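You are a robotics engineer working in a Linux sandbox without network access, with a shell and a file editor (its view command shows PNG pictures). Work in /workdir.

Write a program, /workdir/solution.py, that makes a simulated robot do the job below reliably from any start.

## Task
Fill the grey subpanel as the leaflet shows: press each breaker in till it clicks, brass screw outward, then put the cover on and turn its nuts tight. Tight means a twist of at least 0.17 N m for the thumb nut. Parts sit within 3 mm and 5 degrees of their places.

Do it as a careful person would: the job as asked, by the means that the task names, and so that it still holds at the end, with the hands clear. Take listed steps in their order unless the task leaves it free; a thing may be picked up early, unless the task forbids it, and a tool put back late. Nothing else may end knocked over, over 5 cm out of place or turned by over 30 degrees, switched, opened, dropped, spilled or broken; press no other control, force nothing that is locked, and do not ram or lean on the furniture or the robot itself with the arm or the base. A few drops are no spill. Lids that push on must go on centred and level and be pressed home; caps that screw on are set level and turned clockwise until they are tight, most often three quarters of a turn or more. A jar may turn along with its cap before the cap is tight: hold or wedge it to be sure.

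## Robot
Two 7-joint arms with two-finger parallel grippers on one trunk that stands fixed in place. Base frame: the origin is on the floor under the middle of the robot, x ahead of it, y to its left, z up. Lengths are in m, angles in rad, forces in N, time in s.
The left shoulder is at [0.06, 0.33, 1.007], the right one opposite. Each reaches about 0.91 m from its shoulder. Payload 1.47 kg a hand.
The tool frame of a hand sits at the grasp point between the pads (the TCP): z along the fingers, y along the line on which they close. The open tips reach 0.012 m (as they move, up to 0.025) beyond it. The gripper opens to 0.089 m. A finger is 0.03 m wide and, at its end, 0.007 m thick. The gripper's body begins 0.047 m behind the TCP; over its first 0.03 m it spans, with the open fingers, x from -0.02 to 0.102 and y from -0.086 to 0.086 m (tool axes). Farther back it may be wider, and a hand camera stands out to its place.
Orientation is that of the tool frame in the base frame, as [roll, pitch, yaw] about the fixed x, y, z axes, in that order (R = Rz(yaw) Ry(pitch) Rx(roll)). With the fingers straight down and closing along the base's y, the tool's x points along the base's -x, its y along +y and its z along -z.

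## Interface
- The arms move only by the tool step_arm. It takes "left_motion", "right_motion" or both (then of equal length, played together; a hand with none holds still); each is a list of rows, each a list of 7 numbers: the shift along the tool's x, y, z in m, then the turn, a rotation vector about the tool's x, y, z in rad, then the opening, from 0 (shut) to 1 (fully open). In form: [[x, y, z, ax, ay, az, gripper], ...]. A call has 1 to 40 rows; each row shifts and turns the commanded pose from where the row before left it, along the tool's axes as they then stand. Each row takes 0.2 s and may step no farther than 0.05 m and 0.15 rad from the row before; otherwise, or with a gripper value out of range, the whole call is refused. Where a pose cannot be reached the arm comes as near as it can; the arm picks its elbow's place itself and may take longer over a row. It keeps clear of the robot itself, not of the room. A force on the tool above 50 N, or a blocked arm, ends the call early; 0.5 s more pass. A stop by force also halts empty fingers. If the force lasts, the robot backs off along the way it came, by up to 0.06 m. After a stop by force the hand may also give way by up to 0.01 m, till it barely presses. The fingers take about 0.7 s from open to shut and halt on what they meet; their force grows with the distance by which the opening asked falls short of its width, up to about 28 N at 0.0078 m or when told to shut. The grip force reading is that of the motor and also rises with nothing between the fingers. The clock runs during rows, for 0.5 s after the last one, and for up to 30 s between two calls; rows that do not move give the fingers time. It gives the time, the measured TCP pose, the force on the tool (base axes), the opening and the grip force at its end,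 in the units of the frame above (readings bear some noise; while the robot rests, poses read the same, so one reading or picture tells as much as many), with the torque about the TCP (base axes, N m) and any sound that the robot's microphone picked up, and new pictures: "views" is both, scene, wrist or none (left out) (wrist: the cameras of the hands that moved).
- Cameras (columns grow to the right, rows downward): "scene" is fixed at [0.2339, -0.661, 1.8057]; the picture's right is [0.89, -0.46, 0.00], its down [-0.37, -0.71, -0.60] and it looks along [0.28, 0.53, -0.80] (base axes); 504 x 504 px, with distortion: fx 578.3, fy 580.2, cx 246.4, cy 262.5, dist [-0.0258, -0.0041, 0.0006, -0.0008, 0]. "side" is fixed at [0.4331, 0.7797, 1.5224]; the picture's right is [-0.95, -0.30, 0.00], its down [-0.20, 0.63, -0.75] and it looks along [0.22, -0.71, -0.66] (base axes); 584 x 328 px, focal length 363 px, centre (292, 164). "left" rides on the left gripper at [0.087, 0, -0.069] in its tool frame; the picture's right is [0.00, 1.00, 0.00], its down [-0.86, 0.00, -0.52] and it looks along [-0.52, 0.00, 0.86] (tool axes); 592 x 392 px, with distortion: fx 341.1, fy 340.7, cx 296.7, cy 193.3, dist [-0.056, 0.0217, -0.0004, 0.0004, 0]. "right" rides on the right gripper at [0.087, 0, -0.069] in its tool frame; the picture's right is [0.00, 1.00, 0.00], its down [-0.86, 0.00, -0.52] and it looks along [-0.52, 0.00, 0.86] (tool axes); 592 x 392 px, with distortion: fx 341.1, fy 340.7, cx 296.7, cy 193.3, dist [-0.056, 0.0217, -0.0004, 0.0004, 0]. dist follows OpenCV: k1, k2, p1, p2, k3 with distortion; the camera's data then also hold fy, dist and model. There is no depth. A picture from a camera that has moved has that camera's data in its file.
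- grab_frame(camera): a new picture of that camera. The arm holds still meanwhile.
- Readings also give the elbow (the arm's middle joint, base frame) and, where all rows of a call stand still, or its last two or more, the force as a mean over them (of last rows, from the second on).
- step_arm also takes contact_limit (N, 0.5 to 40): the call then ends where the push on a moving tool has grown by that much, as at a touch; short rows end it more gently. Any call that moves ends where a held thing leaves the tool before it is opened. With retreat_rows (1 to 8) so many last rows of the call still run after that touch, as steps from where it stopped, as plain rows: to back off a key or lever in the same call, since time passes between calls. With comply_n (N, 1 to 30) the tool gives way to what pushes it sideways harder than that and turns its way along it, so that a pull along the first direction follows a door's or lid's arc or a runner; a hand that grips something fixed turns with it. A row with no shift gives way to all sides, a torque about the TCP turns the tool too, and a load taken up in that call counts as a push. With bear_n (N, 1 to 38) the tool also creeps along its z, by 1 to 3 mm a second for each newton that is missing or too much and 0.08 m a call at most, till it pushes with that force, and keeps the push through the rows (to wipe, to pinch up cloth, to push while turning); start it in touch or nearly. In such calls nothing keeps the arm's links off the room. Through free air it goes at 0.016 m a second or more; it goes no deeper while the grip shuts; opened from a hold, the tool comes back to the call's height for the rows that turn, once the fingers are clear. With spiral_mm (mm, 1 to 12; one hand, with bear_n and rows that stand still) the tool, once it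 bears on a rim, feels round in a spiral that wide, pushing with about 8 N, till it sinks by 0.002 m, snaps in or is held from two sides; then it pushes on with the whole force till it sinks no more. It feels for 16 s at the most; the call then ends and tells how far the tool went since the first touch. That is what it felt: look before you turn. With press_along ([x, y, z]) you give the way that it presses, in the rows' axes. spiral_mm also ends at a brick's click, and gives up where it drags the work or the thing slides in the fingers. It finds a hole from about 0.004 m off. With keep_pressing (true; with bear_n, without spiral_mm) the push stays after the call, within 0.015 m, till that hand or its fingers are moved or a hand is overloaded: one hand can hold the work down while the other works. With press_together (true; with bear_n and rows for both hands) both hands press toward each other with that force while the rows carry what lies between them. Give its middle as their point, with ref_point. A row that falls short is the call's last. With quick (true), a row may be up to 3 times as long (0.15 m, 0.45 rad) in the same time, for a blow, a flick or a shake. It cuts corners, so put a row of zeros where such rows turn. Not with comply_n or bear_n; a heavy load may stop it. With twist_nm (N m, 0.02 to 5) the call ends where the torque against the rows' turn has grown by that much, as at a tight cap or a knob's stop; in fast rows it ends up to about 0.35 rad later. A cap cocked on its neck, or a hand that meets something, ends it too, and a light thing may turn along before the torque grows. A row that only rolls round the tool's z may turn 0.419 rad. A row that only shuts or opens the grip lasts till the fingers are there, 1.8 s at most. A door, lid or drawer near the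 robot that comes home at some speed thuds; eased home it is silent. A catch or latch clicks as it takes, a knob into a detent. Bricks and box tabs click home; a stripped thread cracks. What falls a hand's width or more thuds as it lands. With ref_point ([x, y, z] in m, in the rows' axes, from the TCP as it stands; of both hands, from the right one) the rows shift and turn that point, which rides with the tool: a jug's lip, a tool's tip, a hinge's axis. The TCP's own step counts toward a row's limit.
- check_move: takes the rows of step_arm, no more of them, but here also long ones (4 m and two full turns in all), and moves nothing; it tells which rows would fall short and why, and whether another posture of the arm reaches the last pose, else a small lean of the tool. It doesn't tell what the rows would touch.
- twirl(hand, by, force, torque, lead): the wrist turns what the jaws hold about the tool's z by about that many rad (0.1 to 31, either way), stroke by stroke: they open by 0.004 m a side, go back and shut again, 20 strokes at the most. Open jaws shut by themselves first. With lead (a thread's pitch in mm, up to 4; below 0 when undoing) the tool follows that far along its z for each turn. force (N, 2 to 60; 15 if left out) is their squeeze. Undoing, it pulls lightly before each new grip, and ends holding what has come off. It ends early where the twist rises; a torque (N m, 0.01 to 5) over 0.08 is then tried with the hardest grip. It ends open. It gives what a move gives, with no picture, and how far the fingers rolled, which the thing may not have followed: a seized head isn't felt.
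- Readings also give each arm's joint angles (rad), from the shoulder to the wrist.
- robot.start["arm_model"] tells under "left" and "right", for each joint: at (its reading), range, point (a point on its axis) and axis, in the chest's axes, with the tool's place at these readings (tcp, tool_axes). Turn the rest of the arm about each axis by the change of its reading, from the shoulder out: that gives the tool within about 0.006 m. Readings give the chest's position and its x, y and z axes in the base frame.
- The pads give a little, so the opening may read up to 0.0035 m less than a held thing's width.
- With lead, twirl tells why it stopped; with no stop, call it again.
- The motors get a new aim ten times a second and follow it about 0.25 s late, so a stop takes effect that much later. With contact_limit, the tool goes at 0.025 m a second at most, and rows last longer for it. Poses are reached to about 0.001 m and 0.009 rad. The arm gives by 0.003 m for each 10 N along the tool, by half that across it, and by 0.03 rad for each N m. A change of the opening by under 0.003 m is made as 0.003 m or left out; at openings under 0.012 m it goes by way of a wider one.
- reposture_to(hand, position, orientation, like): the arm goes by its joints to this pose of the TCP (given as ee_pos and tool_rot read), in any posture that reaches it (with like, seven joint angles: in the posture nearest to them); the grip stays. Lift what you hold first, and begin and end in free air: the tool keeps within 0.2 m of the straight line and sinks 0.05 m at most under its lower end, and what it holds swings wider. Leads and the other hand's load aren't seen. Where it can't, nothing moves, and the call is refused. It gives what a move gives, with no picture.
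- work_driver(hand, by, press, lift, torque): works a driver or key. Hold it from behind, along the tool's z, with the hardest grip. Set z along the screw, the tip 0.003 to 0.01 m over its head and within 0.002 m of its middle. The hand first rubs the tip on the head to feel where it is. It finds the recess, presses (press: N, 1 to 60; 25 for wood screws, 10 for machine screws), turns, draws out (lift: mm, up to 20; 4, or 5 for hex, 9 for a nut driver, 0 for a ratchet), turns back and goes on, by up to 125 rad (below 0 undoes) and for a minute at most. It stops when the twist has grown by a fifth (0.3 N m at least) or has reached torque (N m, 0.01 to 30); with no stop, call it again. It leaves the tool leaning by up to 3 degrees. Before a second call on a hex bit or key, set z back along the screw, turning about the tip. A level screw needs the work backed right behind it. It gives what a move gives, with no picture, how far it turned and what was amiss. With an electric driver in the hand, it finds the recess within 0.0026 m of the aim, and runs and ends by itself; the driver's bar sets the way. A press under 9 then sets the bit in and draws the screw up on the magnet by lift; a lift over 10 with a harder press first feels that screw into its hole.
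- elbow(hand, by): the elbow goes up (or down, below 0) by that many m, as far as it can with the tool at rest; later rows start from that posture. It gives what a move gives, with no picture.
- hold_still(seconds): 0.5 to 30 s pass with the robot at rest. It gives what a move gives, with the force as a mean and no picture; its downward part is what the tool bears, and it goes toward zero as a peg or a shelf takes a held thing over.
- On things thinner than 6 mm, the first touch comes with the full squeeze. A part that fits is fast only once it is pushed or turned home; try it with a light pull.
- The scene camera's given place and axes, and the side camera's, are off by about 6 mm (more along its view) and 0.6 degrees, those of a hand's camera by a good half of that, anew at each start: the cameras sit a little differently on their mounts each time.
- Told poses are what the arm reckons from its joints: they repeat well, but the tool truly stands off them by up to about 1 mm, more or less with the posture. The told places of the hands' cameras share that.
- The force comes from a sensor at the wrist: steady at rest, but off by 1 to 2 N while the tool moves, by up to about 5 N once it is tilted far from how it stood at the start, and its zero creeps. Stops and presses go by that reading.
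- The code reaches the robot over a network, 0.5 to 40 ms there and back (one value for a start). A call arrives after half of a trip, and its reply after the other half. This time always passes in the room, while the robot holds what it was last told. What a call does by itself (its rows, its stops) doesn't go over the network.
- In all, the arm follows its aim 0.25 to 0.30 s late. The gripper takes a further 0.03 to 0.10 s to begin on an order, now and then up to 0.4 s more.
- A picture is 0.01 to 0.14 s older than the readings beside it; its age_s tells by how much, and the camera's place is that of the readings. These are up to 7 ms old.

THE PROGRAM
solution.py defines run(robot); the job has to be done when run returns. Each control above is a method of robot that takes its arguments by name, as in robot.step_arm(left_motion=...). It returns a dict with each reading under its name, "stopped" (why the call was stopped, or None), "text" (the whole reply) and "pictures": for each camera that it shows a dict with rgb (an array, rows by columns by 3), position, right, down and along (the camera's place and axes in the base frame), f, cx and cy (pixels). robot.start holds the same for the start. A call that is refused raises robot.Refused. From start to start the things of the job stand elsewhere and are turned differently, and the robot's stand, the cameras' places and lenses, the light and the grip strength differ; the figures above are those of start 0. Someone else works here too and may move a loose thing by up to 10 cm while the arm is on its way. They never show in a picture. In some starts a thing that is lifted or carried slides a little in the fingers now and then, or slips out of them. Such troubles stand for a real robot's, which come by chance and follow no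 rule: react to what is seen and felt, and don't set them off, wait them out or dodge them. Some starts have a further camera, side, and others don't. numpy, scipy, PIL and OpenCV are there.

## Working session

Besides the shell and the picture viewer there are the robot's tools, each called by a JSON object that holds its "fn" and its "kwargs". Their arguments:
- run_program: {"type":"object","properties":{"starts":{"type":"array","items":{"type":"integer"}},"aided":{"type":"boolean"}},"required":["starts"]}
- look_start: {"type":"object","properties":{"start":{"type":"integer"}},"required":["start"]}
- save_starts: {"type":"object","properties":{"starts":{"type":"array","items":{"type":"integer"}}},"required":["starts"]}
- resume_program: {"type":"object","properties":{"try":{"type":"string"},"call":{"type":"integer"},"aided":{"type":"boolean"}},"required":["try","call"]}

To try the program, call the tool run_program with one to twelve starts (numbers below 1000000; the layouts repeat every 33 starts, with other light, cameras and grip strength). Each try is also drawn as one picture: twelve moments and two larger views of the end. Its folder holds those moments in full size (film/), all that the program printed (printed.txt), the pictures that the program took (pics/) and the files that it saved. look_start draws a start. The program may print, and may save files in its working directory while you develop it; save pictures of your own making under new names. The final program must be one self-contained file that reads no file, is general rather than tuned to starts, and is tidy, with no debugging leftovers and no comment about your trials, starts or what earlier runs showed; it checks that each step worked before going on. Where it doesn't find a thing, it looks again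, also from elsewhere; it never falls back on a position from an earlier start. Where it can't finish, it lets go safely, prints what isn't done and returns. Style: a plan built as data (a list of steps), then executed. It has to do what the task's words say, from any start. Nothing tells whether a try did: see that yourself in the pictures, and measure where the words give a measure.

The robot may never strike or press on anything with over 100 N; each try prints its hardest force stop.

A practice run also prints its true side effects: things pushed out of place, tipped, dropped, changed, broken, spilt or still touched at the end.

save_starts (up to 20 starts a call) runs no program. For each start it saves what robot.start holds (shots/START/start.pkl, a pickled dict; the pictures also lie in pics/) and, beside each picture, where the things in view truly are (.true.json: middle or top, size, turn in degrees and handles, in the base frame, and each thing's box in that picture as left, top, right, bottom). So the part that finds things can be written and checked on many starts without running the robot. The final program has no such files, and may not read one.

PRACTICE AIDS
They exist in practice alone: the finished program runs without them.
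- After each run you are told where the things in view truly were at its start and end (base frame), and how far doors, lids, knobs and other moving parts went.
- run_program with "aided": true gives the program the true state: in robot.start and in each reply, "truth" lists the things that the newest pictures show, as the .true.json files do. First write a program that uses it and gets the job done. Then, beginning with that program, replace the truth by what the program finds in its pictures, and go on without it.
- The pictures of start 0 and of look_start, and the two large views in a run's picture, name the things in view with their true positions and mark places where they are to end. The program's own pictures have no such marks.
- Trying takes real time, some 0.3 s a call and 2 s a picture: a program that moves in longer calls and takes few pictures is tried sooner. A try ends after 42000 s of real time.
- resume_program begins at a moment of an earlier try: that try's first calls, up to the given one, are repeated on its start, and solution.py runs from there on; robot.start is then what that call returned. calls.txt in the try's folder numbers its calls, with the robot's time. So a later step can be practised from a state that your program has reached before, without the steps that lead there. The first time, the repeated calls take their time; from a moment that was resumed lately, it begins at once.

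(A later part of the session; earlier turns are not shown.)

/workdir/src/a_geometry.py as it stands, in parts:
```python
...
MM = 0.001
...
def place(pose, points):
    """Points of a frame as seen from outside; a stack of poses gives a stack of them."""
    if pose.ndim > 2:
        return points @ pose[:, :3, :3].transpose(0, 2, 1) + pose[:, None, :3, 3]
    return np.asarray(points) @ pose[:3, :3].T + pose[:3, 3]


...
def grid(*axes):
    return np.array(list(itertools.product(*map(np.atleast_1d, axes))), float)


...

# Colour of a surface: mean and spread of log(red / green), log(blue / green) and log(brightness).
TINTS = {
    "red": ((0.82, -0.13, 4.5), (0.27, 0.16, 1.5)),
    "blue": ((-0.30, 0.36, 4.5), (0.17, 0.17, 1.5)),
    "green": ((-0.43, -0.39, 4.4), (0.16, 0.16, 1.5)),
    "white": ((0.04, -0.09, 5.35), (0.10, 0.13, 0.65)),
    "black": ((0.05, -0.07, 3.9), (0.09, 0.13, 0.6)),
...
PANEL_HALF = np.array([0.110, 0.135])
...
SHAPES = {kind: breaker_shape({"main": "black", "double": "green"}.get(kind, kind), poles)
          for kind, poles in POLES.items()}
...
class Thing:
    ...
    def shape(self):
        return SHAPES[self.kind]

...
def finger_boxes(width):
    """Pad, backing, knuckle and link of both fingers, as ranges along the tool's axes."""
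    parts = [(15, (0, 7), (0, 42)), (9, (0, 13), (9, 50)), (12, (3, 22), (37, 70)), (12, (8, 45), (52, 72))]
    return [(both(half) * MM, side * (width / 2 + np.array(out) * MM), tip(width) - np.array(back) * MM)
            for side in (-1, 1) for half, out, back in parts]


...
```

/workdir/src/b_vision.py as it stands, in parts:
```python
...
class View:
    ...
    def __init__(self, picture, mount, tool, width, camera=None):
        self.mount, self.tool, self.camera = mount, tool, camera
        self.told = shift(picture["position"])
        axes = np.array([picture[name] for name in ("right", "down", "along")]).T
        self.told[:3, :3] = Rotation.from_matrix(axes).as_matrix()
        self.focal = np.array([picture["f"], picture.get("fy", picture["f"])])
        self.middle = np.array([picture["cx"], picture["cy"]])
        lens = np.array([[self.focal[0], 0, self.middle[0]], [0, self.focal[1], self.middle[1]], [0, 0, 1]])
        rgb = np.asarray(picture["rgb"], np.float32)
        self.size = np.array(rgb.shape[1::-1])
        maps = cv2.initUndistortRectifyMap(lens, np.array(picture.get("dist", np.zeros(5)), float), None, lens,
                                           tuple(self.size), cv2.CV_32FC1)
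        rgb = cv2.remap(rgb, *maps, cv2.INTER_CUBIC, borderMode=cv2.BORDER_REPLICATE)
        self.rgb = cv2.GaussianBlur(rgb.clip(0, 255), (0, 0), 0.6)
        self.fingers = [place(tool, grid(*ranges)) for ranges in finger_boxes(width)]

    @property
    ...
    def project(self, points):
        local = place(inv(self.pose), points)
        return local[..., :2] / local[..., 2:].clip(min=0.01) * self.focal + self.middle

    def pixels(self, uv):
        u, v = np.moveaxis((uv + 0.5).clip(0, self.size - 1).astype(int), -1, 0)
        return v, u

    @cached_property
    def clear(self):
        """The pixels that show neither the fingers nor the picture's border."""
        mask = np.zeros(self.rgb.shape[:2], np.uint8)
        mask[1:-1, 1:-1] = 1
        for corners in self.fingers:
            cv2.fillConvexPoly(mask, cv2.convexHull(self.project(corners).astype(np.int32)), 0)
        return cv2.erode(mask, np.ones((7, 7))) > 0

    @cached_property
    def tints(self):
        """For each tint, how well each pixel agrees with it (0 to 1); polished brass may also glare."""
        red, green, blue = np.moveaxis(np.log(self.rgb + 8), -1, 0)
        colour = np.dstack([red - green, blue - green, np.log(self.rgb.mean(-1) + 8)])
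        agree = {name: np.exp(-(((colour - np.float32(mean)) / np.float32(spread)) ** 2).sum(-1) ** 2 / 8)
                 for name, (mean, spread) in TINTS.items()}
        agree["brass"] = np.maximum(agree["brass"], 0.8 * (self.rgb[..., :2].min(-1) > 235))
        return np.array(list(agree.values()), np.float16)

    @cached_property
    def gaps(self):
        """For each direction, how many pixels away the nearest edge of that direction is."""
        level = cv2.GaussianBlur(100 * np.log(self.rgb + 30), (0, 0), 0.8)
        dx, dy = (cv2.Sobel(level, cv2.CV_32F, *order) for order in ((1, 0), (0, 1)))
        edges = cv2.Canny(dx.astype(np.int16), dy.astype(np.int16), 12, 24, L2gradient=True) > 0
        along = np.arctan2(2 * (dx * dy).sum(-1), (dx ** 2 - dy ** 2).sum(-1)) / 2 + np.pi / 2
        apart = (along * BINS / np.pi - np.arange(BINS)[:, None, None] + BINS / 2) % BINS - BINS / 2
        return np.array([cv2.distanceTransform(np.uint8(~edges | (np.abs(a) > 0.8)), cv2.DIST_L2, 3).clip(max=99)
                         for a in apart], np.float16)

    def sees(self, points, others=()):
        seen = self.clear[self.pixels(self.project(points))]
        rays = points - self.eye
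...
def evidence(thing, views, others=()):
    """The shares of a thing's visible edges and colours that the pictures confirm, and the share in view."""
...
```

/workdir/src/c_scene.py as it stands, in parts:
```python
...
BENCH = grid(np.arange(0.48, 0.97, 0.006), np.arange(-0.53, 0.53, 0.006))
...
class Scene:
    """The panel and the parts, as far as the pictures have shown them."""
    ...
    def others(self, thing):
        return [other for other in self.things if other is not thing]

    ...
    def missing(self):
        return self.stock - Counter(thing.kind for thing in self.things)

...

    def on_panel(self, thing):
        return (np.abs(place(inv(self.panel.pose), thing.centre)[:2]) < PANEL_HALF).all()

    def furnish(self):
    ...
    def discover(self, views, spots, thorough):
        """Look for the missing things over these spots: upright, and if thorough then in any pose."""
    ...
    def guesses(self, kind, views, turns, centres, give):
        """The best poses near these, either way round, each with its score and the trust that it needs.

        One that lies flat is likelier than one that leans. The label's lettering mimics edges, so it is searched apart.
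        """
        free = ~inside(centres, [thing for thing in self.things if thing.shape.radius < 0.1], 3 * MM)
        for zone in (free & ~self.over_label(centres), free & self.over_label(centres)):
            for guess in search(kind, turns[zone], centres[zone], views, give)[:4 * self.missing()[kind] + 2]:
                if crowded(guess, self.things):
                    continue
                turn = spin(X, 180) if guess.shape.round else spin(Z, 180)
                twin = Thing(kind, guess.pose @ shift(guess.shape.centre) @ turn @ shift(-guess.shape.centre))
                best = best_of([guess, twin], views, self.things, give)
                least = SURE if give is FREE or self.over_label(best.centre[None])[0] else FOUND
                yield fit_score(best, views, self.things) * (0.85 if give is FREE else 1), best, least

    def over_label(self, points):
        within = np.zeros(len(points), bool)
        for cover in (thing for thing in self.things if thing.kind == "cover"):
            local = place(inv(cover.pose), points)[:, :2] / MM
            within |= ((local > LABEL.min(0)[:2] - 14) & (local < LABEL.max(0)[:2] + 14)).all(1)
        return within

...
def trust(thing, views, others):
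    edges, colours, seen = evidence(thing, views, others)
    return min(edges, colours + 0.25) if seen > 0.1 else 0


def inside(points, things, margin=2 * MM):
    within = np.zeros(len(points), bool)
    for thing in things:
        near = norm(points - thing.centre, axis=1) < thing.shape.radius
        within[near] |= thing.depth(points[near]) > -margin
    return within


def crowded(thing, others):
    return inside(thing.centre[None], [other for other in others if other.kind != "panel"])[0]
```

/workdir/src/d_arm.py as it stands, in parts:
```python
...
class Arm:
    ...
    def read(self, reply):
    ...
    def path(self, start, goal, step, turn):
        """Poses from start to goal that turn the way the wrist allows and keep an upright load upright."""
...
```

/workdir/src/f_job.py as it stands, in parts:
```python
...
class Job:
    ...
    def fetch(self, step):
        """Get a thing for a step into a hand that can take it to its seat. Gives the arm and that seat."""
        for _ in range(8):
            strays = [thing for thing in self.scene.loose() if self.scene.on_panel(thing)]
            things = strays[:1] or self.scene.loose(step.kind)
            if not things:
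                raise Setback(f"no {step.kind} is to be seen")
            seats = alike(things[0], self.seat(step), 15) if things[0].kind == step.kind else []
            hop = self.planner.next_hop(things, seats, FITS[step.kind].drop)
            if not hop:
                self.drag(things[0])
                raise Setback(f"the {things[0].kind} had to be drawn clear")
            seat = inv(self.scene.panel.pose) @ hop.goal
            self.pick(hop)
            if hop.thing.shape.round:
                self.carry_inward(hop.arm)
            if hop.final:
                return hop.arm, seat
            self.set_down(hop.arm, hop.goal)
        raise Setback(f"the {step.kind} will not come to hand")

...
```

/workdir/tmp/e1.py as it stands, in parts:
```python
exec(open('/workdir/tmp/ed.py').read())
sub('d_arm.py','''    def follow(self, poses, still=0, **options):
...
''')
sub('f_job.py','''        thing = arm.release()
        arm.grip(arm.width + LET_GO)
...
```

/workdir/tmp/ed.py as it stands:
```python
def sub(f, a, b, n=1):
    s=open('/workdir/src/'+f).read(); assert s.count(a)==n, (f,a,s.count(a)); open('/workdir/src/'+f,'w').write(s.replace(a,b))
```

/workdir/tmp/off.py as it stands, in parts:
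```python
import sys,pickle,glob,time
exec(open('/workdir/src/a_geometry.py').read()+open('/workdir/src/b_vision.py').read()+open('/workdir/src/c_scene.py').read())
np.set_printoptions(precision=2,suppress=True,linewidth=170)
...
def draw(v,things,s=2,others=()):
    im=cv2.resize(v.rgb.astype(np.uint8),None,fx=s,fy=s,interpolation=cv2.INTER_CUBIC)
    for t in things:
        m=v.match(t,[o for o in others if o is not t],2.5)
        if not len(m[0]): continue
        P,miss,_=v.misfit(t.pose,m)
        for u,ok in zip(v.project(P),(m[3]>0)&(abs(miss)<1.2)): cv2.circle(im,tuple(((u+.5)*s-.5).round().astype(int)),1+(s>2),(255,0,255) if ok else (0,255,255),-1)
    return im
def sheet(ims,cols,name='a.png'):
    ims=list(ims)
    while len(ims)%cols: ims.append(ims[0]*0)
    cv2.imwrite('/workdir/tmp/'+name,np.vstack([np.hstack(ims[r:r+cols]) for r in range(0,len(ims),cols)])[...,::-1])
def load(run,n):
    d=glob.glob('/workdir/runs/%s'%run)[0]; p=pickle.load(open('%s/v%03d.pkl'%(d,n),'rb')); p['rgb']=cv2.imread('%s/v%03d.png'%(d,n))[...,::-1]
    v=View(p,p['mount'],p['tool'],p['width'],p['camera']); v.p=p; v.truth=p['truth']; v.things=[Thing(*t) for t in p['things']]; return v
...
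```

```bash
cd /workdir; cat > tmp/u3.py <<'EOF'
exec(open('/workdir/tmp/off.py').read())
for run in ('024_start212','024_start206','024_start213','023_start204'):
    R={}
    for n in range(1,200,2):
        try: v=load(run,n)
        except: break
        red, green, blue = np.moveaxis(np.log(v.rgb + 8), -1, 0); c=np.dstack([red-green,blue-green,np.log(v.rgb.mean(-1)+8)])
        m=np.zeros(v.rgb.shape[:2],np.uint8)
        for k in v.fingers: cv2.fillConvexPoly(m,cv2.convexHull(v.project(k).astype(np.int32)),1)
        m=cv2.erode(m,np.ones((15,15)))>0
        held=[t.kind for t in v.things if t.held]
        R.setdefault((v.camera,held[0] if held else 'open' if v.p['width']>.08 else 'other'),[]).append(np.median(c[m],0))
    for k,x in sorted(R.items()): x=np.array(x); print(run,k,len(x),np.median(x,0),x.min(0),x.max(0))
EOF
python tmp/u3.py
```

```text
024_start212 ('left', 'blue') 1 [ 0.   -0.05  4.09] [ 0.   -0.05  4.09] [ 0.   -0.05  4.09]
024_start212 ('left', 'cover') 1 [-0.   -0.04  3.9 ] [-0.   -0.04  3.9 ] [-0.   -0.04  3.9 ]
024_start212 ('left', 'double') 2 [-0.   -0.05  4.05] [-0.   -0.05  4.  ] [-0.   -0.04  4.1 ]
024_start212 ('left', 'main') 1 [-0.   -0.04  3.98] [-0.   -0.04  3.98] [-0.   -0.04  3.98]
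024_start212 ('left', 'nut') 2 [ 0.   -0.05  4.06] [ 0.   -0.05  4.02] [ 0.   -0.05  4.1 ]
024_start212 ('left', 'open') 8 [ 0.   -0.06  3.69] [-0.01 -0.08  3.62] [ 0.01 -0.04  3.84]
024_start212 ('left', 'other') 13 [ 0.   -0.05  4.  ] [-0.   -0.06  3.77] [ 0.   -0.04  4.17]
024_start212 ('right', 'blue') 5 [-0.07 -0.02  3.99] [-0.07 -0.04  3.61] [-0.06  0.    4.12]
024_start212 ('right', 'nut') 2 [-0.07 -0.02  4.1 ] [-0.07 -0.02  4.05] [-0.06 -0.01  4.14]
024_start212 ('right', 'open') 14 [-0.07 -0.03  3.81] [-0.09 -0.04  3.67] [-0.04 -0.01  4.01]
024_start212 ('right', 'other') 23 [-0.07 -0.02  4.02] [-0.08 -0.03  3.84] [-0.06 -0.    4.23]
024_start212 ('right', 'red') 8 [-0.06 -0.02  4.06] [-0.06 -0.03  3.95] [-0.05 -0.02  4.14]
024_start212 ('right', 'white') 4 [-0.06 -0.02  4.09] [-0.07 -0.02  4.06] [-0.06 -0.02  4.12]
024_start206 ('left', 'blue') 2 [ 0.08 -0.08  3.92] [ 0.08 -0.08  3.89] [ 0.08 -0.08  3.96]
024_start206 ('left', 'cover') 1 [ 0.08 -0.07  3.82] [ 0.08 -0.07  3.82] [ 0.08 -0.07  3.82]
024_start206 ('left', 'double') 2 [ 0.07 -0.09  3.83] [ 0.07 -0.09  3.72] [ 0.07 -0.08  3.94]
024_start206 ('left', 'main') 1 [ 0.08 -0.08  3.8 ] [ 0.08 -0.08  3.8 ] [ 0.08 -0.08  3.8 ]
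024_start206 ('left', 'nut') 2 [ 0.08 -0.09  3.88] [ 0.08 -0.09  3.87] [ 0.09 -0.08  3.9 ]
024_start206 ('left', 'open') 16 [ 0.08 -0.09  3.66] [ 0.07 -0.1   3.49] [ 0.08 -0.08  3.8 ]
024_start206 ('left', 'other') 12 [ 0.08 -0.09  3.8 ] [ 0.07 -0.1   3.63] [ 0.09 -0.08  4.01]
024_start206 ('right', 'blue') 6 [ 0.07 -0.08  3.96] [ 0.06 -0.08  3.83] [ 0.07 -0.08  3.98]
024_start206 ('right', 'nut') 2 [ 0.07 -0.09  3.88] [ 0.07 -0.09  3.88] [ 0.07 -0.08  3.89]
024_start206 ('right', 'open') 12 [ 0.07 -0.08  3.72] [ 0.06 -0.09  3.59] [ 0.09 -0.07  3.87]
024_start206 ('right', 'other') 22 [ 0.07 -0.09  3.95] [ 0.05 -0.1   3.8 ] [ 0.08 -0.07  4.09]
024_start206 ('right', 'red') 6 [ 0.08 -0.09  3.94] [ 0.07 -0.09  3.83] [ 0.09 -0.07  4.13]
024_start206 ('right', 'white') 3 [ 0.07 -0.09  3.91] [ 0.06 -0.1   3.79] [ 0.08 -0.07  4.03]
024_start213 ('left', 'open') 50 [-0.15  0.02  3.75] [-0.16 -0.    3.62] [-0.14  0.04  3.89]
024_start213 ('right', 'open') 39 [ 0.05 -0.07  3.81] [ 0.04 -0.08  3.69] [ 0.06 -0.07  3.94]
023_start204 ('left', 'blue') 2 [ 0.05 -0.03  4.06] [ 0.05 -0.03  4.01] [ 0.05 -0.03  4.1 ]
023_start204 ('left', 'cover') 1 [ 0.04 -0.02  3.95] [ 0.04 -0.02  3.95] [ 0.04 -0.02  3.95]
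023_start204 ('left', 'double') 2 [ 0.04 -0.04  3.9 ] [ 0.04 -0.05  3.86] [ 0.05 -0.04  3.94]
023_start204 ('left', 'main') 3 [ 0.05 -0.04  3.78] [ 0.05 -0.04  3.73] [ 0.05 -0.03  3.9 ]
023_start204 ('left', 'nut') 2 [ 0.06 -0.04  3.92] [ 0.05 -0.04  3.89] [ 0.06 -0.03  3.95]
023_start204 ('left', 'open') 5 [ 0.05 -0.04  3.87] [ 0.04 -0.06  3.72] [ 0.06 -0.02  4.02]
023_start204 ('left', 'other') 12 [ 0.05 -0.04  3.93] [ 0.04 -0.05  3.79] [ 0.06 -0.03  4.04]
023_start204 ('right', 'blue') 4 [-0.01  0.02  4.04] [-0.01  0.01  3.87] [-0.01  0.02  4.09]
023_start204 ('right', 'double') 2 [-0.02  0.    3.91] [-0.02  0.    3.86] [-0.02  0.    3.95]
023_start204 ('right', 'nut') 2 [-0.01  0.01  4.01] [-0.02  0.    4.01] [-0.01  0.01  4.02]
023_start204 ('right', 'open') 6 [-0.01  0.01  3.91] [-0.02 -0.02  3.86] [-0.    0.02  4.01]
023_start204 ('right', 'other') 23 [-0.01  0.01  4.01] [-0.03 -0.    3.88] [0.03 0.02 4.19]
023_start204 ('right', 'red') 6 [-0.    0.01  3.98] [-0.01  0.01  3.8 ] [0.   0.02 4.12]
023_start204 ('right', 'white') 4 [-0.01  0.01  4.11] [-0.01  0.    4.04] [-0.01  0.01  4.15]
```

```bash
cd /workdir; cat > tmp/e2.py <<'EOF'
exec(open('/workdir/tmp/ed.py').read())
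sub('b_vision.py','''    @cached_property
    def clear(self):
        """The pixels that show neither the fingers nor the picture's border."""
        mask = np.zeros(self.rgb.shape[:2], np.uint8)
        mask[1:-1, 1:-1] = 1
        for corners in self.fingers:
            cv2.fillConvexPoly(mask, cv2.convexHull(self.project(corners).astype(np.int32)), 0)
        return cv2.erode(mask, np.ones((7, 7))) > 0

    @cached_property
    def tints(self):
        """For each tint, how well each pixel agrees with it (0 to 1); polished brass may also glare."""
        red, green, blue = np.moveaxis(np.log(self.rgb + 8), -1, 0)
        colour = np.dstack([red - green, blue - green, np.log(self.rgb.mean(-1) + 8)])
''','''    @cached_property
    def fingers(self):
        mask = np.zeros(self.rgb.shape[:2], np.uint8)
        for ranges in finger_boxes(self.width):
            cv2.fillConvexPoly(mask, cv2.convexHull(self.project(place(self.tool, grid(*ranges))).astype(np.int32)), 1)
        return mask

    @cached_property
    def clear(self):
        """The pixels that show neither the fingers nor the picture's border."""
        return cv2.dilate(np.pad(self.fingers[1:-1, 1:-1], 1, constant_values=1), np.ones((7, 7))) == 0

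    @cached_property
    def colours(self):
        """Each pixel's colour as in TINTS. The black fingers show the camera's colour cast, which is taken out."""
        red, green, blue = np.moveaxis(np.log(self.rgb + 8), -1, 0)
        hue = np.dstack([red - green, blue - green])
        cast = np.median(hue[cv2.erode(self.fingers, np.ones((15, 15))) > 0], axis=0)
        return np.dstack([hue - cast, np.log(self.rgb.mean(-1) + 8)])

    @cached_property
    def tints(self):
        """For each tint, how well each pixel agrees with it (0 to 1); polished brass may also glare."""
        colour = self.colours
''')
sub('b_vision.py','''        self.fingers = [place(tool, grid(*ranges)) for ranges in finger_boxes(width)]
''','')
sub('b_vision.py','self.mount, self.tool, self.camera = mount, tool, camera','self.mount, self.tool, self.width, self.camera = mount, tool, width, camera')
EOF
python tmp/e2.py
cat > tmp/u4.py <<'EOF'
exec(open('/workdir/tmp/off.py').read())
import os
seen=set(); A={}
for d in sorted(glob.glob('runs/0[12]*_start*'))[::-1]:
    s=d.split('start')[1]
    if s in seen or not os.path.exists(d+'/v100.pkl'): continue
    seen.add(s)
    P=[pickle.load(open(f,'rb')) for f in sorted(glob.glob(d+'/v[0-4]*.pkl'))]
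    k=[i for i,p in enumerate(P) if len(p['things'])>18][0]
    for n in list(range(1,k+1,1))+list(range(k+1,len(P),3)):
        v=load(d.split('/')[1],n)
        things=[Thing(*t) for t in P[max(k,n-1)]['things'] if t[0] in SHAPES]
        v.mount=[p['mount'] for p in P if p['camera']==v.camera][-1]
        for t in things:
            pr=place(t.pose,t.shape.probes)
            if not len(pr) or evidence(t,[v],[o for o in things if o is not t])[0]<.7: continue
            ok=v.sees(pr,things)
            for ti in set(t.shape.tints[ok]):
                name=list(TINTS)[ti]; key=name+':'+(t.kind if t.kind in('panel','cover','main','nut') else '')
                A.setdefault(key,{}).setdefault(s+v.camera[0],[]).append(v.colours[v.pixels(v.project(pr[ok&(t.shape.tints==ti)]))])
A={k:{s:np.vstack(x) for s,x in r.items()} for k,r in A.items()}; pickle.dump(A,open('tmp/cols.pkl','wb'))
for k,r in sorted(A.items()):
    x=np.vstack(list(r.values())); m=np.array([np.median(y,0) for y in r.values() if len(y)>20])
    print('%-14s %6d'%(k,len(x)),*np.percentile(x,[5,25,50,75,95],axis=0).T,'| medians',m.min(0),m.max(0))
EOF
time python tmp/u4.py
```

```text
Traceback (most recent call last):
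  File "/workdir/tmp/u4.py", line 9, in <module>
    k=[i for i,p in enumerate(P) if len(p['things'])>18][0]
      ~~~~~~~~~~~~~~~~~~~~~~~~~~~~~~~~~~~~~~~~~~~~~~~~~~^^^
IndexError: list index out of range

real	0m0.658s
user	0m0.880s
sys	0m0.095s
```

```bash
cd /workdir; sed -i "s/k=\[i for i,p in enumerate(P) if len(p\['things'\])>18\]\[0\]/k=[i for i,p in enumerate(P) if len(p['things'])>15][0]/" tmp/u4.py; time python tmp/u4.py
```

```text
black:           8482 [-0.21 -0.02  0.    0.02  0.44] [-0.14 -0.03  0.01  0.03  0.24] [3.18 3.69 4.25 4.54 4.77] | medians [-0.05 -0.05  4.  ] [0.02 0.03 4.52]
black:cover       314 [-0.01 -0.    0.01  0.01  0.03] [-0.01  0.01  0.04  0.05  0.06] [3.98 4.29 4.39 4.57 4.73] | medians [0.   0.01 4.25] [0.02 0.04 4.58]
black:main       3529 [-0.07 -0.02 -0.    0.01  0.21] [-0.07  0.    0.03  0.04  0.06] [3.36 3.97 4.46 4.67 4.94] | medians [-0.02 -0.    3.99] [0.01 0.04 4.83]
black:panel      1456 [-0.22 -0.01  0.    0.02  0.4 ] [-0.16  0.    0.02  0.03  0.07] [2.41 3.97 4.37 4.6  4.78] | medians [-0.01  0.    4.18] [0.02 0.04 4.66]
blue:           14437 [-0.46 -0.37 -0.31 -0.24 -0.11] [0.17 0.35 0.42 0.46 0.5 ] [3.69 4.19 4.56 4.83 5.08] | medians [-0.36  0.31  4.07] [-0.2   0.45  4.79]
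brass:           4407 [-0.06  0.08  0.16  0.21  0.29] [-0.73 -0.67 -0.52 -0.35  0.01] [4.29 4.7  4.93 5.28 5.53] | medians [ 0.09 -0.64  4.61] [ 0.2  -0.41  5.11]
brass:cover      1704 [-0.06 -0.03  0.01  0.1   0.16] [-1.3  -0.99 -0.77 -0.49 -0.3 ] [4.96 5.18 5.29 5.4  5.46] | medians [-0.06 -1.08  5.16] [ 0.13 -0.3   5.46]
brass:main        405 [-0.08 -0.04  0.06  0.18  0.24] [-0.75 -0.57 -0.41 -0.04  0.07] [4.07 4.7  5.3  5.5  5.57] | medians [-0.08 -0.59  4.6 ] [ 0.18 -0.01  5.52]
brass:nut        6353 [-0.06  0.02  0.12  0.2   0.25] [-0.87 -0.73 -0.64 -0.39  0.03] [3.68 4.2  4.71 5.27 5.56] | medians [-0.   -0.73  4.25] [ 0.21 -0.3   5.32]
copper:panel     2569 [0.02 0.44 0.5  0.53 0.56] [-0.47 -0.43 -0.41 -0.38 -0.12] [4.21 4.62 4.84 5.09 5.45] | medians [ 0.47 -0.45  4.53] [ 0.52 -0.37  5.04]
green:          10542 [-0.61 -0.52 -0.44 -0.34 -0.09] [-0.38 -0.33 -0.28 -0.22 -0.13] [3.67 4.17 4.5  4.77 4.99] | medians [-0.51 -0.31  4.22] [-0.4  -0.25  4.77]
grey:cover       2959 [-0.04 -0.04 -0.03 -0.02 -0.01] [0.01 0.03 0.05 0.06 0.07] [4.77 5.04 5.18 5.32 5.45] | medians [-0.04  0.01  4.91] [-0.01  0.07  5.43]
grey:panel        556 [-0.05 -0.04 -0.03 -0.03 -0.02] [0.01 0.03 0.03 0.04 0.06] [4.77 4.98 5.17 5.29 5.4 ] | medians [-0.04  0.02  4.87] [-0.02  0.05  5.34]
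orange:panel     1926 [0.3  0.44 0.52 0.61 0.68] [-0.69 -0.54 -0.46 -0.37 -0.25] [4.72 4.93 5.04 5.15 5.25] | medians [ 0.32 -0.58  4.69] [ 0.67 -0.29  5.21]
red:            15203 [0.28 0.58 0.72 0.83 0.97] [-0.15 -0.07 -0.03 -0.01  0.02] [3.69 4.27 4.64 4.89 5.08] | medians [ 0.65 -0.1   4.23] [ 0.97 -0.01  4.9 ]
white:           5766 [-0.06 -0.02 -0.    0.01  0.06] [-0.08 -0.04 -0.02 -0.    0.04] [4.45 4.93 5.24 5.45 5.57] | medians [-0.03 -0.05  5.  ] [0.02 0.01 5.36]
real	3m49.890s
user	5m8.930s
sys	0m7.341s
```

```bash
cd /workdir; cat > tmp/u5.py <<'EOF'
exec(open('/workdir/tmp/off.py').read())
import collections
def setup(run):
    P=[pickle.load(open(f,'rb')) for f in sorted(glob.glob('runs/'+run+'/v0[0-3]*.pkl'))]
    views=[load(run,n) for n in list(range(1,8))+list(range(13,20))]
    for v in views: v.mount=[p['mount'] for p in P if p['camera']==v.camera][-1]
    S=Scene(collections.Counter(main=1,double=2,red=4,blue=4,white=2,cover=1,nut=4)); p=P[24]
    S.things=[Thing(*p['things'][0])]; S.panel=S.things[0]; S.level=p['level']; S.datums=p['datums']
    return S,views
if __name__=='__main__':
  for run in sys.argv[1:]:
    S,views=setup(run); t0=time.time()
    old=Scene.credible
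    def cred(s,t,views,least):
        r=old(s,t,views,least)
        if not r: print('   rejected',t.kind,t.centre*1000,'trust %.2f'%trust(t,views,s.things),np.array([trust(t,[v],s.things) for v in views]))
        return r
    Scene.credible=cred
    S.discover(views,BENCH,False); Scene.credible=old
    print(run,dict(S.missing()),'%.0fs'%(time.time()-t0),' '.join('%s %.2f/%.2f'%(t.kind,*evidence(t,views,S.others(t))[:2]) for t in S.things[1:]))
EOF
python - <<'EOF'
import re
s=open('/workdir/src/a_geometry.py').read()
a=s.index('# Colour of a surface'); b=s.index('GAZES =')
new='''# Colour of a surface: mean and spread of log(red / green) and log(blue / green), less the fingers', and log(brightness).
TINTS = {
    "red": ((0.75, -0.05, 4.5), (0.27, 0.16, 1.5)),
    "blue": ((-0.32, 0.41, 4.5), (0.17, 0.17, 1.5)),
    "green": ((-0.46, -0.31, 4.4), (0.16, 0.16, 1.5)),
    "white": ((0.00, -0.025, 5.3), (0.08, 0.09, 0.65)),
    "black": ((0.00, 0.02, 4.05), (0.08, 0.10, 0.62)),
    "grey": ((-0.03, 0.045, 5.15), (0.08, 0.09, 0.6)),
    "brass": ((0.14, -0.67, 4.6), (0.17, 0.30, 1.3)),
    "copper": ((0.50, -0.42, 4.8), (0.17, 0.25, 1.0)),
    "orange": ((0.58, -0.52, 4.9), (0.25, 0.30, 1.2)),
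}
'''
open('/workdir/src/a_geometry.py','w').write(s[:a]+new+s[b:])
EOF
python tmp/u5.py 024_start213 024_start206 024_start200 024_start210 024_start211 024_start212
```

```text
< truncated: earlier output is in /tmp/bash_jobs.1000/85efcd4bf90e/stdout >
0.9  0.   0.77 0.87 0.83 0.73 0.92]
   rejected blue [ 718.67 -202.7   773.23] trust 0.81 [0.   0.   0.   0.   0.   0.   0.38 0.89 0.   0.77 0.87 0.82 0.74 0.91]
   rejected blue [ 616.8  -304.01  773.16] trust 0.84 [0.   0.   0.   0.   0.   0.   0.   0.85 0.   0.87 0.68 0.86 0.99 0.91]
   rejected blue [ 616.8  -304.01  773.16] trust 0.84 [0.   0.   0.   0.   0.   0.   0.   0.85 0.   0.88 0.67 0.85 0.99 0.91]
   rejected blue [ 616.8  -304.02  773.15] trust 0.84 [0.   0.   0.   0.   0.   0.   0.   0.85 0.   0.88 0.68 0.86 0.97 0.91]
   rejected white [ 649.63 -383.92  773.67] trust 0.89 [0.   0.   0.   0.   0.   0.   0.   0.84 0.9  0.89 0.92 0.9  0.   0.  ]
   rejected white [ 649.63 -383.92  773.66] trust 0.89 [0.   0.   0.   0.   0.   0.   0.   0.85 0.89 0.89 0.92 0.9  0.   0.  ]
   rejected white [ 649.63 -383.92  773.67] trust 0.89 [0.   0.   0.   0.   0.   0.   0.   0.85 0.89 0.89 0.92 0.9  0.   0.  ]
   rejected white [ 649.63 -383.92  773.67] trust 0.89 [0.   0.   0.   0.   0.   0.   0.   0.84 0.89 0.89 0.92 0.9  0.   0.  ]
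   rejected white [ 649.63 -383.91  773.67] trust 0.89 [0.   0.   0.   0.   0.   0.   0.   0.84 0.9  0.89 0.92 0.9  0.   0.  ]
024_start210 {'main': 1} 121s double 0.80/0.82 double 0.89/0.81 red 0.84/0.84 red 0.87/0.82 red 0.87/0.85 red 0.81/0.87 blue 0.81/0.81 blue 0.81/0.85 blue 0.84/0.85 blue 0.90/0.86 white 0.89/0.95 white 0.88/0.92 cover 0.92/0.90 nut 0.72/0.82 nut 0.67/0.83 nut 0.84/0.83 nut 0.71/0.81
   rejected double [591.97 205.93 775.1 ] trust 0.79 [0.79 0.   0.79 0.84 0.86 0.75 0.89 0.   0.   0.   0.   0.   0.   0.55]
   rejected double [591.97 205.94 775.12] trust 0.79 [0.79 0.   0.78 0.84 0.86 0.76 0.9  0.   0.   0.   0.   0.   0.   0.55]
   rejected double [591.98 205.93 775.1 ] trust 0.79 [0.8  0.   0.78 0.83 0.86 0.75 0.9  0.   0.   0.   0.   0.   0.   0.56]
   rejected double [591.97 205.96 775.13] trust 0.79 [0.8  0.   0.78 0.84 0.85 0.74 0.9  0.   0.   0.   0.   0.   0.   0.55]
   rejected red [ 743.72 -302.24  767.46] trust 0.80 [0.   0.   0.   0.   0.   0.   0.   0.93 0.59 0.75 0.92 0.88 0.83 0.75]
   rejected red [ 743.72 -302.16  767.77] trust 0.79 [0.   0.   0.   0.   0.   0.   0.   0.89 0.56 0.77 0.91 0.94 0.83 0.71]
   rejected red [ 743.76 -302.21  767.83] trust 0.78 [0.   0.   0.   0.   0.   0.   0.   0.89 0.57 0.76 0.91 0.94 0.83 0.68]
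   rejected red [ 743.69 -302.15  767.8 ] trust 0.78 [0.   0.   0.   0.   0.   0.   0.   0.9  0.54 0.74 0.91 0.94 0.81 0.69]
   rejected red [ 743.63 -302.05  768.19] trust 0.74 [0.   0.   0.   0.   0.   0.   0.   0.79 0.49 0.73 0.89 0.94 0.83 0.66]
   rejected red [ 743.59 -301.99  768.53] trust 0.71 [0.   0.   0.   0.   0.   0.   0.   0.72 0.46 0.73 0.83 0.94 0.8  0.65]
   rejected red [ 815.32 -375.86  767.52] trust 0.83 [0.   0.   0.   0.   0.   0.   0.   0.77 0.72 0.89 0.   0.   0.91 0.  ]
   rejected red [ 617.14 -197.01  770.79] trust 0.65 [0.   0.   0.   0.   0.   0.   0.45 0.54 0.   0.59 0.79 0.79 0.62 0.64]
   rejected red [ 617.15 -196.99  770.97] trust 0.65 [0.   0.   0.   0.   0.   0.   0.44 0.54 0.   0.56 0.79 0.8  0.62 0.63]
   rejected red [ 617.13 -197.01  770.85] trust 0.64 [0.   0.   0.   0.   0.   0.   0.44 0.52 0.   0.57 0.79 0.79 0.62 0.62]
   rejected red [ 617.14 -197.01  770.89] trust 0.64 [0.   0.   0.   0.   0.   0.   0.44 0.54 0.   0.57 0.78 0.79 0.63 0.62]
   rejected red [ 617.12 -196.99  771.1 ] trust 0.63 [0.   0.   0.   0.   0.   0.   0.41 0.52 0.   0.56 0.78 0.8  0.6  0.6 ]
   rejected red [ 617.13 -196.97  771.27] trust 0.62 [0.   0.   0.   0.   0.   0.   0.38 0.51 0.   0.54 0.76 0.81 0.6  0.6 ]
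   rejected red [ 617.15 -196.97  771.34] trust 0.62 [0.   0.   0.   0.   0.   0.   0.38 0.5  0.   0.56 0.75 0.81 0.59 0.59]
   rejected red [ 594.7  -252.16  769.49] trust 0.73 [0.   0.   0.   0.   0.   0.   0.   0.65 0.   0.68 0.8  0.78 0.79 0.66]
   rejected red [ 594.7  -252.14  769.57] trust 0.73 [0.   0.   0.   0.   0.   0.   0.   0.66 0.   0.67 0.79 0.78 0.79 0.66]
   rejected red [ 594.7  -252.15  769.59]
Still running in the background as job /tmp/bash_jobs.1000/85efcd4bf90e (pid 11144).
```

```bash
cd /workdir; sleep 100; grep -E "^024|rejected (main|cover)" /tmp/bash_jobs.1000/85efcd4bf90e/stdout | cut -c1-330; ps aux --sort=-%cpu | head -5
```

```text
   rejected main [755.12 -49.02 794.36] trust 0.50 [0.   0.   0.   0.   0.   0.55 0.38 0.   0.   0.58 0.   0.   0.63 0.35]
   rejected main [756.85  -7.88 784.49] trust 0.49 [0.   0.   0.   0.   0.   0.6  0.34 0.   0.   0.5  0.   0.   0.51 0.49]
   rejected main [756.69  18.52 784.09] trust 0.49 [0.   0.   0.54 0.   0.   0.48 0.43 0.   0.   0.52 0.   0.   0.57 0.42]
   rejected main [756.66 -69.25 784.73] trust 0.51 [0.   0.   0.   0.   0.   0.6  0.39 0.   0.   0.5  0.   0.   0.55 0.41]
   rejected main [654.24 -14.02 784.99] trust 0.39 [0.   0.   0.   0.   0.31 0.46 0.35 0.   0.   0.46 0.54 0.39 0.38 0.32]
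   rejected main [654.32 -14.18 785.1 ] trust 0.39 [0.   0.   0.   0.   0.32 0.45 0.39 0.   0.   0.46 0.54 0.36 0.35 0.34]
024_start213 {'main': 1} 104s double 0.82/0.80 double 0.88/0.85 red 0.86/0.83 red 0.88/0.88 red 0.91/0.85 red 0.83/0.86 blue 0.82/0.85 blue 0.77/0.86 blue 0.81/0.85 blue 0.90/0.84 white 0.82/0.92 white 0.85/0.88 cover 0.92/0.89 nut 0.89/0.86 nut 0.91/0.85 nut 0.84/0.88 nut 0.89/0.85
   rejected main [755.    -4.37 785.23] trust 0.54 [0.   0.   0.69 0.   0.   0.59 0.52 0.   0.   0.6  0.   0.   0.55 0.34]
   rejected main [755.19 -10.21 785.04] trust 0.52 [0.   0.   0.   0.   0.   0.64 0.43 0.   0.   0.54 0.   0.   0.54 0.43]
   rejected main [755.37 -68.33 785.78] trust 0.51 [0.   0.   0.   0.   0.   0.54 0.5  0.   0.   0.53 0.   0.   0.59 0.41]
   rejected main [755.4   17.4  784.63] trust 0.51 [0.   0.   0.46 0.   0.   0.54 0.49 0.   0.   0.   0.   0.   0.59 0.45]
   rejected main [649.92  26.84 786.01] trust 0.42 [0.   0.   0.38 0.5  0.41 0.45 0.49 0.   0.   0.   0.   0.37 0.34 0.4 ]
   rejected main [643.73 -87.51 786.42] trust 0.41 [0.   0.   0.   0.   0.5  0.29 0.47 0.   0.   0.31 0.45 0.41 0.35 0.43]
024_start206 {'main': 1} 112s double 0.85/0.83 double 0.88/0.83 red 0.78/0.84 red 0.82/0.81 red 0.74/0.85 red 0.83/0.84 blue 0.77/0.78 blue 0.79/0.77 blue 0.77/0.86 blue 0.83/0.82 white 0.78/0.89 white 0.78/0.88 cover 0.93/0.87 nut 0.91/0.89 nut 0.90/0.88 nut 0.85/0.91 nut 0.92/0.95
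024_start200 {} 110s main 0.86/0.87 double 0.88/0.84 double 0.89/0.89 red 0.87/0.87 red 0.90/0.83 red 0.90/0.85 red 0.78/0.89 blue 0.88/0.79 blue 0.89/0.82 blue 0.82/0.84 blue 0.89/0.88 white 0.90/0.87 white 0.86/0.87 cover 0.93/0.87 nut 0.95/0.92 nut 0.96/0.92 nut 0.96/0.91 nut 0.91/0.90
   rejected main [757.2   -4.1  785.42] trust 0.52 [0.   0.   0.69 0.   0.   0.6  0.43 0.   0.   0.58 0.   0.   0.58 0.36]
   rejected main [757.21  18.27 784.73] trust 0.50 [0.   0.   0.48 0.   0.   0.55 0.36 0.   0.   0.47 0.   0.   0.62 0.45]
   rejected main [651.96  24.39 783.29] trust 0.38 [0.   0.   0.33 0.5  0.4  0.23 0.28 0.   0.   0.   0.   0.42 0.36 0.41]
   rejected main [647.44 -16.64 783.63] trust 0.38 [0.   0.   0.   0.   0.44 0.34 0.38 0.   0.   0.32 0.49 0.36 0.31 0.41]
   rejected main [646.97 -24.84 796.07] trust 0.37 [0.   0.   0.   0.   0.35 0.36 0.33 0.   0.   0.52 0.49 0.34 0.33 0.41]
   rejected main [647.8  -18.05 784.52] trust 0.37 [0.   0.   0.   0.   0.39 0.31 0.29 0.   0.   0.37 0.53 0.42 0.28 0.41]
024_start210 {'main': 1} 121s double 0.80/0.82 double 0.89/0.81 red 0.84/0.84 red 0.87/0.82 red 0.87/0.85 red 0.81/0.87 blue 0.81/0.81 blue 0.81/0.85 blue 0.84/0.85 blue 0.90/0.86 white 0.89/0.95 white 0.88/0.92 cover 0.92/0.90 nut 0.72/0.82 nut 0.67/0.83 nut 0.84/0.83 nut 0.71/0.81
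024_start211 {'red': 4, 'blue': 4, 'white': 2} 107s main 0.80/0.81 double 0.79/0.82 double 0.80/0.84 cover 0.92/0.88 nut 0.80/0.91 nut 0.90/0.81 nut 0.67/0.77 nut 0.68/0.69
024_start212 {} 103s main 0.85/0.80 double 0.87/0.86 double 0.82/0.80 red 0.88/0.83 red 0.82/0.79 red 0.84/0.83 red 0.83/0.85 blue 0.77/0.82 blue 0.80/0.85 blue 0.83/0.84 blue 0.93/0.88 white 0.77/0.91 white 0.77/0.89 cover 0.91/0.89 nut 0.68/0.81 nut 0.74/0.82 nut 0.82/0.77 nut 0.69/0.72
USER       PID %CPU %MEM    VSZ   RSS TTY      STAT START   TIME COMMAND
root      2983  0.4  0.0      0     0 ?        I    11:19   2:12 [kdamond.0]
root         1  0.4  0.3  66112 14136 ?        S<Ll 09:42   2:29 /process_api --firecracker-init --addr 0.0.0.0:2024 --max-ws-buffer-size 32768 --block-local-connections --log-vsock-port 5002 --control-vsock-port 5001 --listen-vsock-port 2024 --tcp-readiness-only --auth-required
root     10415  0.0  0.0      0     0 ?        I    18:37   0:00 [kworker/0:0-cgroup_pidlist_destroy]
```

```bash
cd /workdir; grep -n "on_panel" src/*; cat > tmp/e3.py <<'EOF'
exec(open('/workdir/tmp/ed.py').read())
sub('c_scene.py','''    def on_panel(self, thing):
        return (np.abs(place(inv(self.panel.pose), thing.centre)[:2]) < PANEL_HALF).all()
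''','''    def over_panel(self, points):
        return (np.abs(place(inv(self.panel.pose), points)[..., :2]) < PANEL_HALF).all(-1)
''')
sub('f_job.py','if self.scene.on_panel(thing)]','if self.scene.over_panel(thing.centre)]')
sub('c_scene.py','''        One that lies flat is likelier than one that leans. The label's lettering mimics edges, so it is searched apart.
        """
        free = ~inside(centres, [thing for thing in self.things if thing.shape.radius < 0.1], 3 * MM)
        for zone in (free & ~self.over_label(centres), free & self.over_label(centres)):
''','''        One that lies flat is likelier than one that leans. The panel's ribs and the label's lettering mimic
        the edges of parts, so those places are searched apart.
        """
        free = ~inside(centres, [thing for thing in self.things if thing.shape.radius < 0.1], 3 * MM)
        zones = np.select([self.over_label(centres), self.over_panel(centres)], [1, 2])
        for zone in (free & (zones == k) for k in range(3)):
''')
s=open('/workdir/tmp/u5.py').read()
s=s.replace("for v in views: v.mount=[p['mount'] for p in P if p['camera']==v.camera][-1]","st=pickle.load(open(sorted(glob.glob('runs/'+run+'/state*.pkl'),key=lambda f:int(f.split('state')[1][:-4]))[1],'rb'))\n    for v in views: v.mount=st['mounts'][v.camera=='right']")
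s=s.replace("if not r: print","if not r and not crowded(t,s.things) and trust(t,views,s.things)>.5: print")
open('/workdir/tmp/u5.py','w').write(s)
EOF
python tmp/e3.py; export OMP_NUM_THREADS=1 OPENBLAS_NUM_THREADS=1; (python tmp/u5.py 024_start213 024_start206 024_start200 > tmp/o1.txt & python tmp/u5.py 024_start210 024_start211 024_start212 > tmp/o2.txt; wait); cat tmp/o1.txt tmp/o2.txt | cut -c1-330 | head -50
```

```text
src/c_scene.py:37:    def on_panel(self, thing):
src/f_job.py:269:            strays = [thing for thing in self.scene.loose() if self.scene.on_panel(thing)]
024_start213 {} 124s main 0.84/0.80 double 0.82/0.80 double 0.88/0.85 red 0.86/0.83 red 0.88/0.88 red 0.91/0.85 red 0.83/0.86 blue 0.82/0.85 blue 0.77/0.86 blue 0.81/0.85 blue 0.90/0.84 white 0.82/0.92 white 0.85/0.88 cover 0.92/0.89 nut 0.89/0.86 nut 0.91/0.85 nut 0.84/0.88 nut 0.89/0.85
024_start206 {} 121s main 0.79/0.85 double 0.85/0.83 double 0.88/0.83 red 0.78/0.84 red 0.82/0.81 red 0.74/0.85 red 0.83/0.84 blue 0.77/0.78 blue 0.79/0.77 blue 0.77/0.86 blue 0.83/0.82 white 0.78/0.89 white 0.78/0.88 cover 0.93/0.87 nut 0.91/0.89 nut 0.90/0.88 nut 0.85/0.91 nut 0.92/0.95
024_start200 {} 114s main 0.86/0.88 double 0.87/0.83 double 0.89/0.89 red 0.87/0.86 red 0.89/0.83 red 0.78/0.85 red 0.91/0.82 blue 0.87/0.81 blue 0.90/0.85 blue 0.83/0.83 blue 0.90/0.88 white 0.90/0.86 white 0.88/0.86 cover 0.93/0.87 nut 0.92/0.92 nut 0.96/0.90 nut 0.89/0.92 nut 0.94/0.92
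024_start210 {} 127s main 0.82/0.82 double 0.85/0.82 double 0.89/0.81 red 0.87/0.83 red 0.88/0.81 red 0.87/0.83 red 0.82/0.87 blue 0.84/0.83 blue 0.82/0.85 blue 0.86/0.85 blue 0.90/0.87 white 0.88/0.94 white 0.89/0.92 cover 0.94/0.90 nut 0.94/0.86 nut 0.92/0.86 nut 0.94/0.90 nut 0.93/0.87
024_start211 {} 119s main 0.80/0.81 double 0.84/0.82 double 0.80/0.84 red 0.89/0.84 red 0.80/0.82 red 0.87/0.89 red 0.80/0.85 blue 0.83/0.80 blue 0.88/0.83 blue 0.87/0.83 blue 0.88/0.86 white 0.83/0.86 white 0.88/0.91 cover 0.93/0.88 nut 0.92/0.92 nut 0.95/0.77 nut 0.90/0.85 nut 0.92/0.82
024_start212 {} 111s main 0.85/0.80 double 0.88/0.81 double 0.87/0.86 red 0.88/0.85 red 0.89/0.86 red 0.86/0.85 red 0.88/0.88 blue 0.85/0.85 blue 0.87/0.86 blue 0.83/0.84 blue 0.94/0.86 white 0.80/0.91 white 0.81/0.89 cover 0.92/0.89 nut 0.94/0.93 nut 0.91/0.88 nut 0.94/0.93 nut 0.93/0.84
```

```bash
cd /workdir; awk '($1>=1030 && $1<=1048) || ($1>=1480 && $1<=1504)' runs/024_start211/log.txt | cut -c1-200; python - <<'EOF'
exec(open('/workdir/tmp/off.py').read())
ims=[]
for n in (121,134,135):
    v=load('024_start211',n); ims.append(draw(v,[t for t in v.things if t.kind=='nut'],1,v.things))
sheet(ims,3)
EOF
```

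```text
 1037 c661  HOP nut [542.2 -57.2 746.8] tilt 0 right final c0.6 w22/36 lean 25>25 wind -11>-17 slack 270>233
 1042 c663   touch free [0.9 0.8 0. ] F [-0.2  0.1 -0.7]  q [ 34  16  -5 132 -17   8  25]
 1043 c664   v121 follow flat nut ok [ -0.2   0.8   0.    0.   -0.  -26. ] e0.92 c0.93 s0.22  truth[ -2.1 114.4   0.2] tilt 0
 1043 c664   v121 follow flat nut FAILED [0. 0. 0. 0. 0. 0.] e0.62 c0.25 s0.22  truth[-10.   70.1   0.6] tilt 0
 1047 c666   touch free [ 0.2 -0.5  0.6] F [ 0.1  0.1 -0.8]  q [ 37  26 -10 131 -19  -1  28]
 1482 c912   v134 panel [-0.  -0.1  0.1 -0.  -0.1 -0.1] e0.83
 1482 c912   cover at [ 0.4 -0.1 62.4 -0.   0.   0.1] e0.94
 1490 c914  HOP nut [550.  -12.1 746.4] tilt 0 right final c0.6 w22/36 lean 25>25 wind -10>-17 slack 240>51
 1496 c916   touch free [-1.7  0.3  0.2] F [-0.1  0.8 -0.5]  q [ 23  21   8 125 -27  11  31]
 1497 c917   v135 follow flat nut ok [-0.4  1.2 -0.   0.  -0.  -1.3] e0.90 c0.94 s0.22  truth[-9.5 68.9  0.6] tilt 0
 1497 c917   v135 follow flat nut ok [-0.3  0.9  0.  -0.  -0.  19.6] e0.94 c0.81 s0.22  truth[-0.4 -0.2  0.2] tilt 0
 1501 c919   touch free [-0.7 -1.2 -0.6] F [ 0.   0.4 -0.5]  q [ 31  29  -1 124 -33   3  38]
 1503 c921   forget nut [549.5 -10.9 746.4] truth[-9.5 68.9  0.6] tilt 0
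 1503 c921  RECOVER 1 v135
```

View /workdir/tmp/a.png

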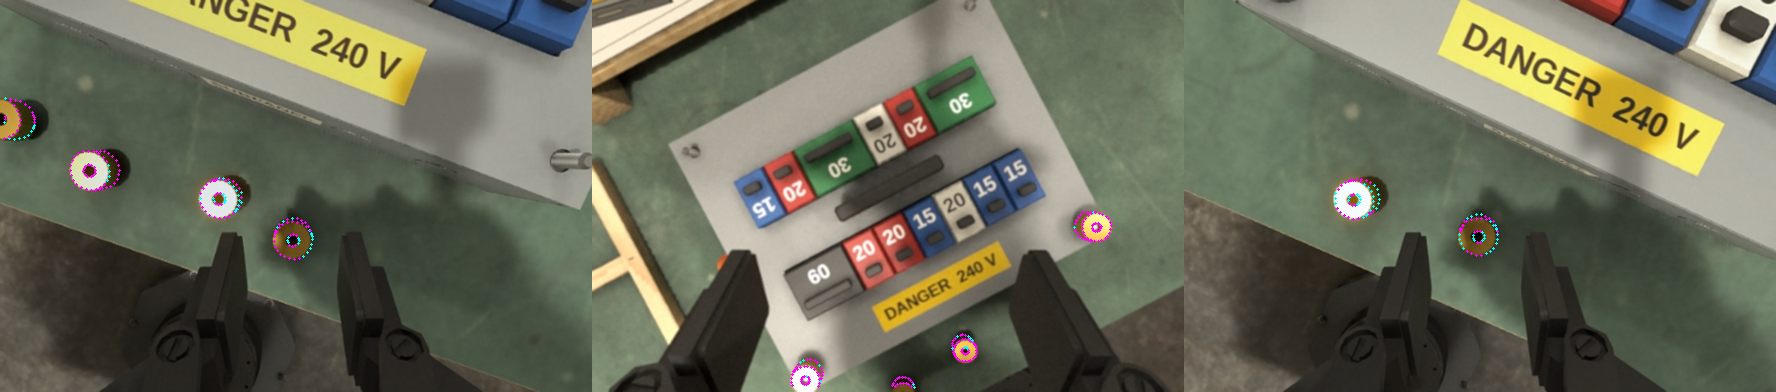

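{"fn": "save_starts", "kwargs": {"starts": [300,301,302,303,304,305,306,307,308,309,310,311,312,313,314,315,316,317,318,319]}}

```text
shots/300: start.pkl, pics/000_scene.true.json, pics/000_right.true.json, pics/000_left.true.json, pics/000_side.true.json
shots/301: start.pkl, pics/000_scene.true.json, pics/000_right.true.json, pics/000_left.true.json, pics/000_side.true.json
shots/302: start.pkl, pics/000_scene.true.json, pics/000_right.true.json, pics/000_left.true.json, pics/000_side.true.json
shots/303: start.pkl, pics/000_scene.true.json, pics/000_right.true.json, pics/000_left.true.json, pics/000_side.true.json
shots/304: start.pkl, pics/000_scene.true.json, pics/000_right.true.json, pics/000_left.true.json, pics/000_side.true.json
shots/305: start.pkl, pics/000_scene.true.json, pics/000_right.true.json, pics/000_left.true.json, pics/000_side.true.json
shots/306: start.pkl, pics/000_scene.true.json, pics/000_right.true.json, pics/000_left.true.json, pics/000_side.true.json
shots/307: start.pkl, pics/000_scene.true.json, pics/000_right.true.json, pics/000_left.true.json, pics/000_side.true.json
shots/308: start.pkl, pics/000_scene.true.json, pics/000_right.true.json, pics/000_left.true.json, pics/000_side.true.json
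shots/309: start.pkl, pics/000_scene.true.json, pics/000_right.true.json, pics/000_left.true.json, pics/000_side.true.json
shots/310: start.pkl, pics/000_scene.true.json, pics/000_right.true.json, pics/000_left.true.json, pics/000_side.true.json
shots/311: start.pkl, pics/000_scene.true.json, pics/000_right.true.json, pics/000_left.true.json, pics/000_side.true.json
shots/312: start.pkl, pics/000_scene.true.json, pics/000_right.true.json, pics/000_left.true.json, pics/000_side.true.json
shots/313: start.pkl, pics/000_scene.true.json, pics/000_right.true.json, pics/000_left.true.json, pics/000_side.true.json
shots/314: start.pkl, pics/000_scene.true.json, pics/000_right.true.json, pics/000_left.true.json, pics/000_side.true.json
shots/315: start.pkl, pics/000_scene.true.json, pics/000_right.true.json, pics/000_left.true.json, pics/000_side.true.json
shots/316: start.pkl, pics/000_scene.true.json, pics/000_right.true.json, pics/000_left.true.json, pics/000_side.true.json
shots/317: start.pkl, pics/000_scene.true.json, pics/000_right.true.json, pics/000_left.true.json, pics/000_side.true.json
shots/318: start.pkl, pics/000_scene.true.json, pics/000_right.true.json, pics/000_left.true.json, pics/000_side.true.json
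shots/319: start.pkl, pics/000_scene.true.json, pics/000_right.true.json, pics/000_left.true.json, pics/000_side.true.json
```

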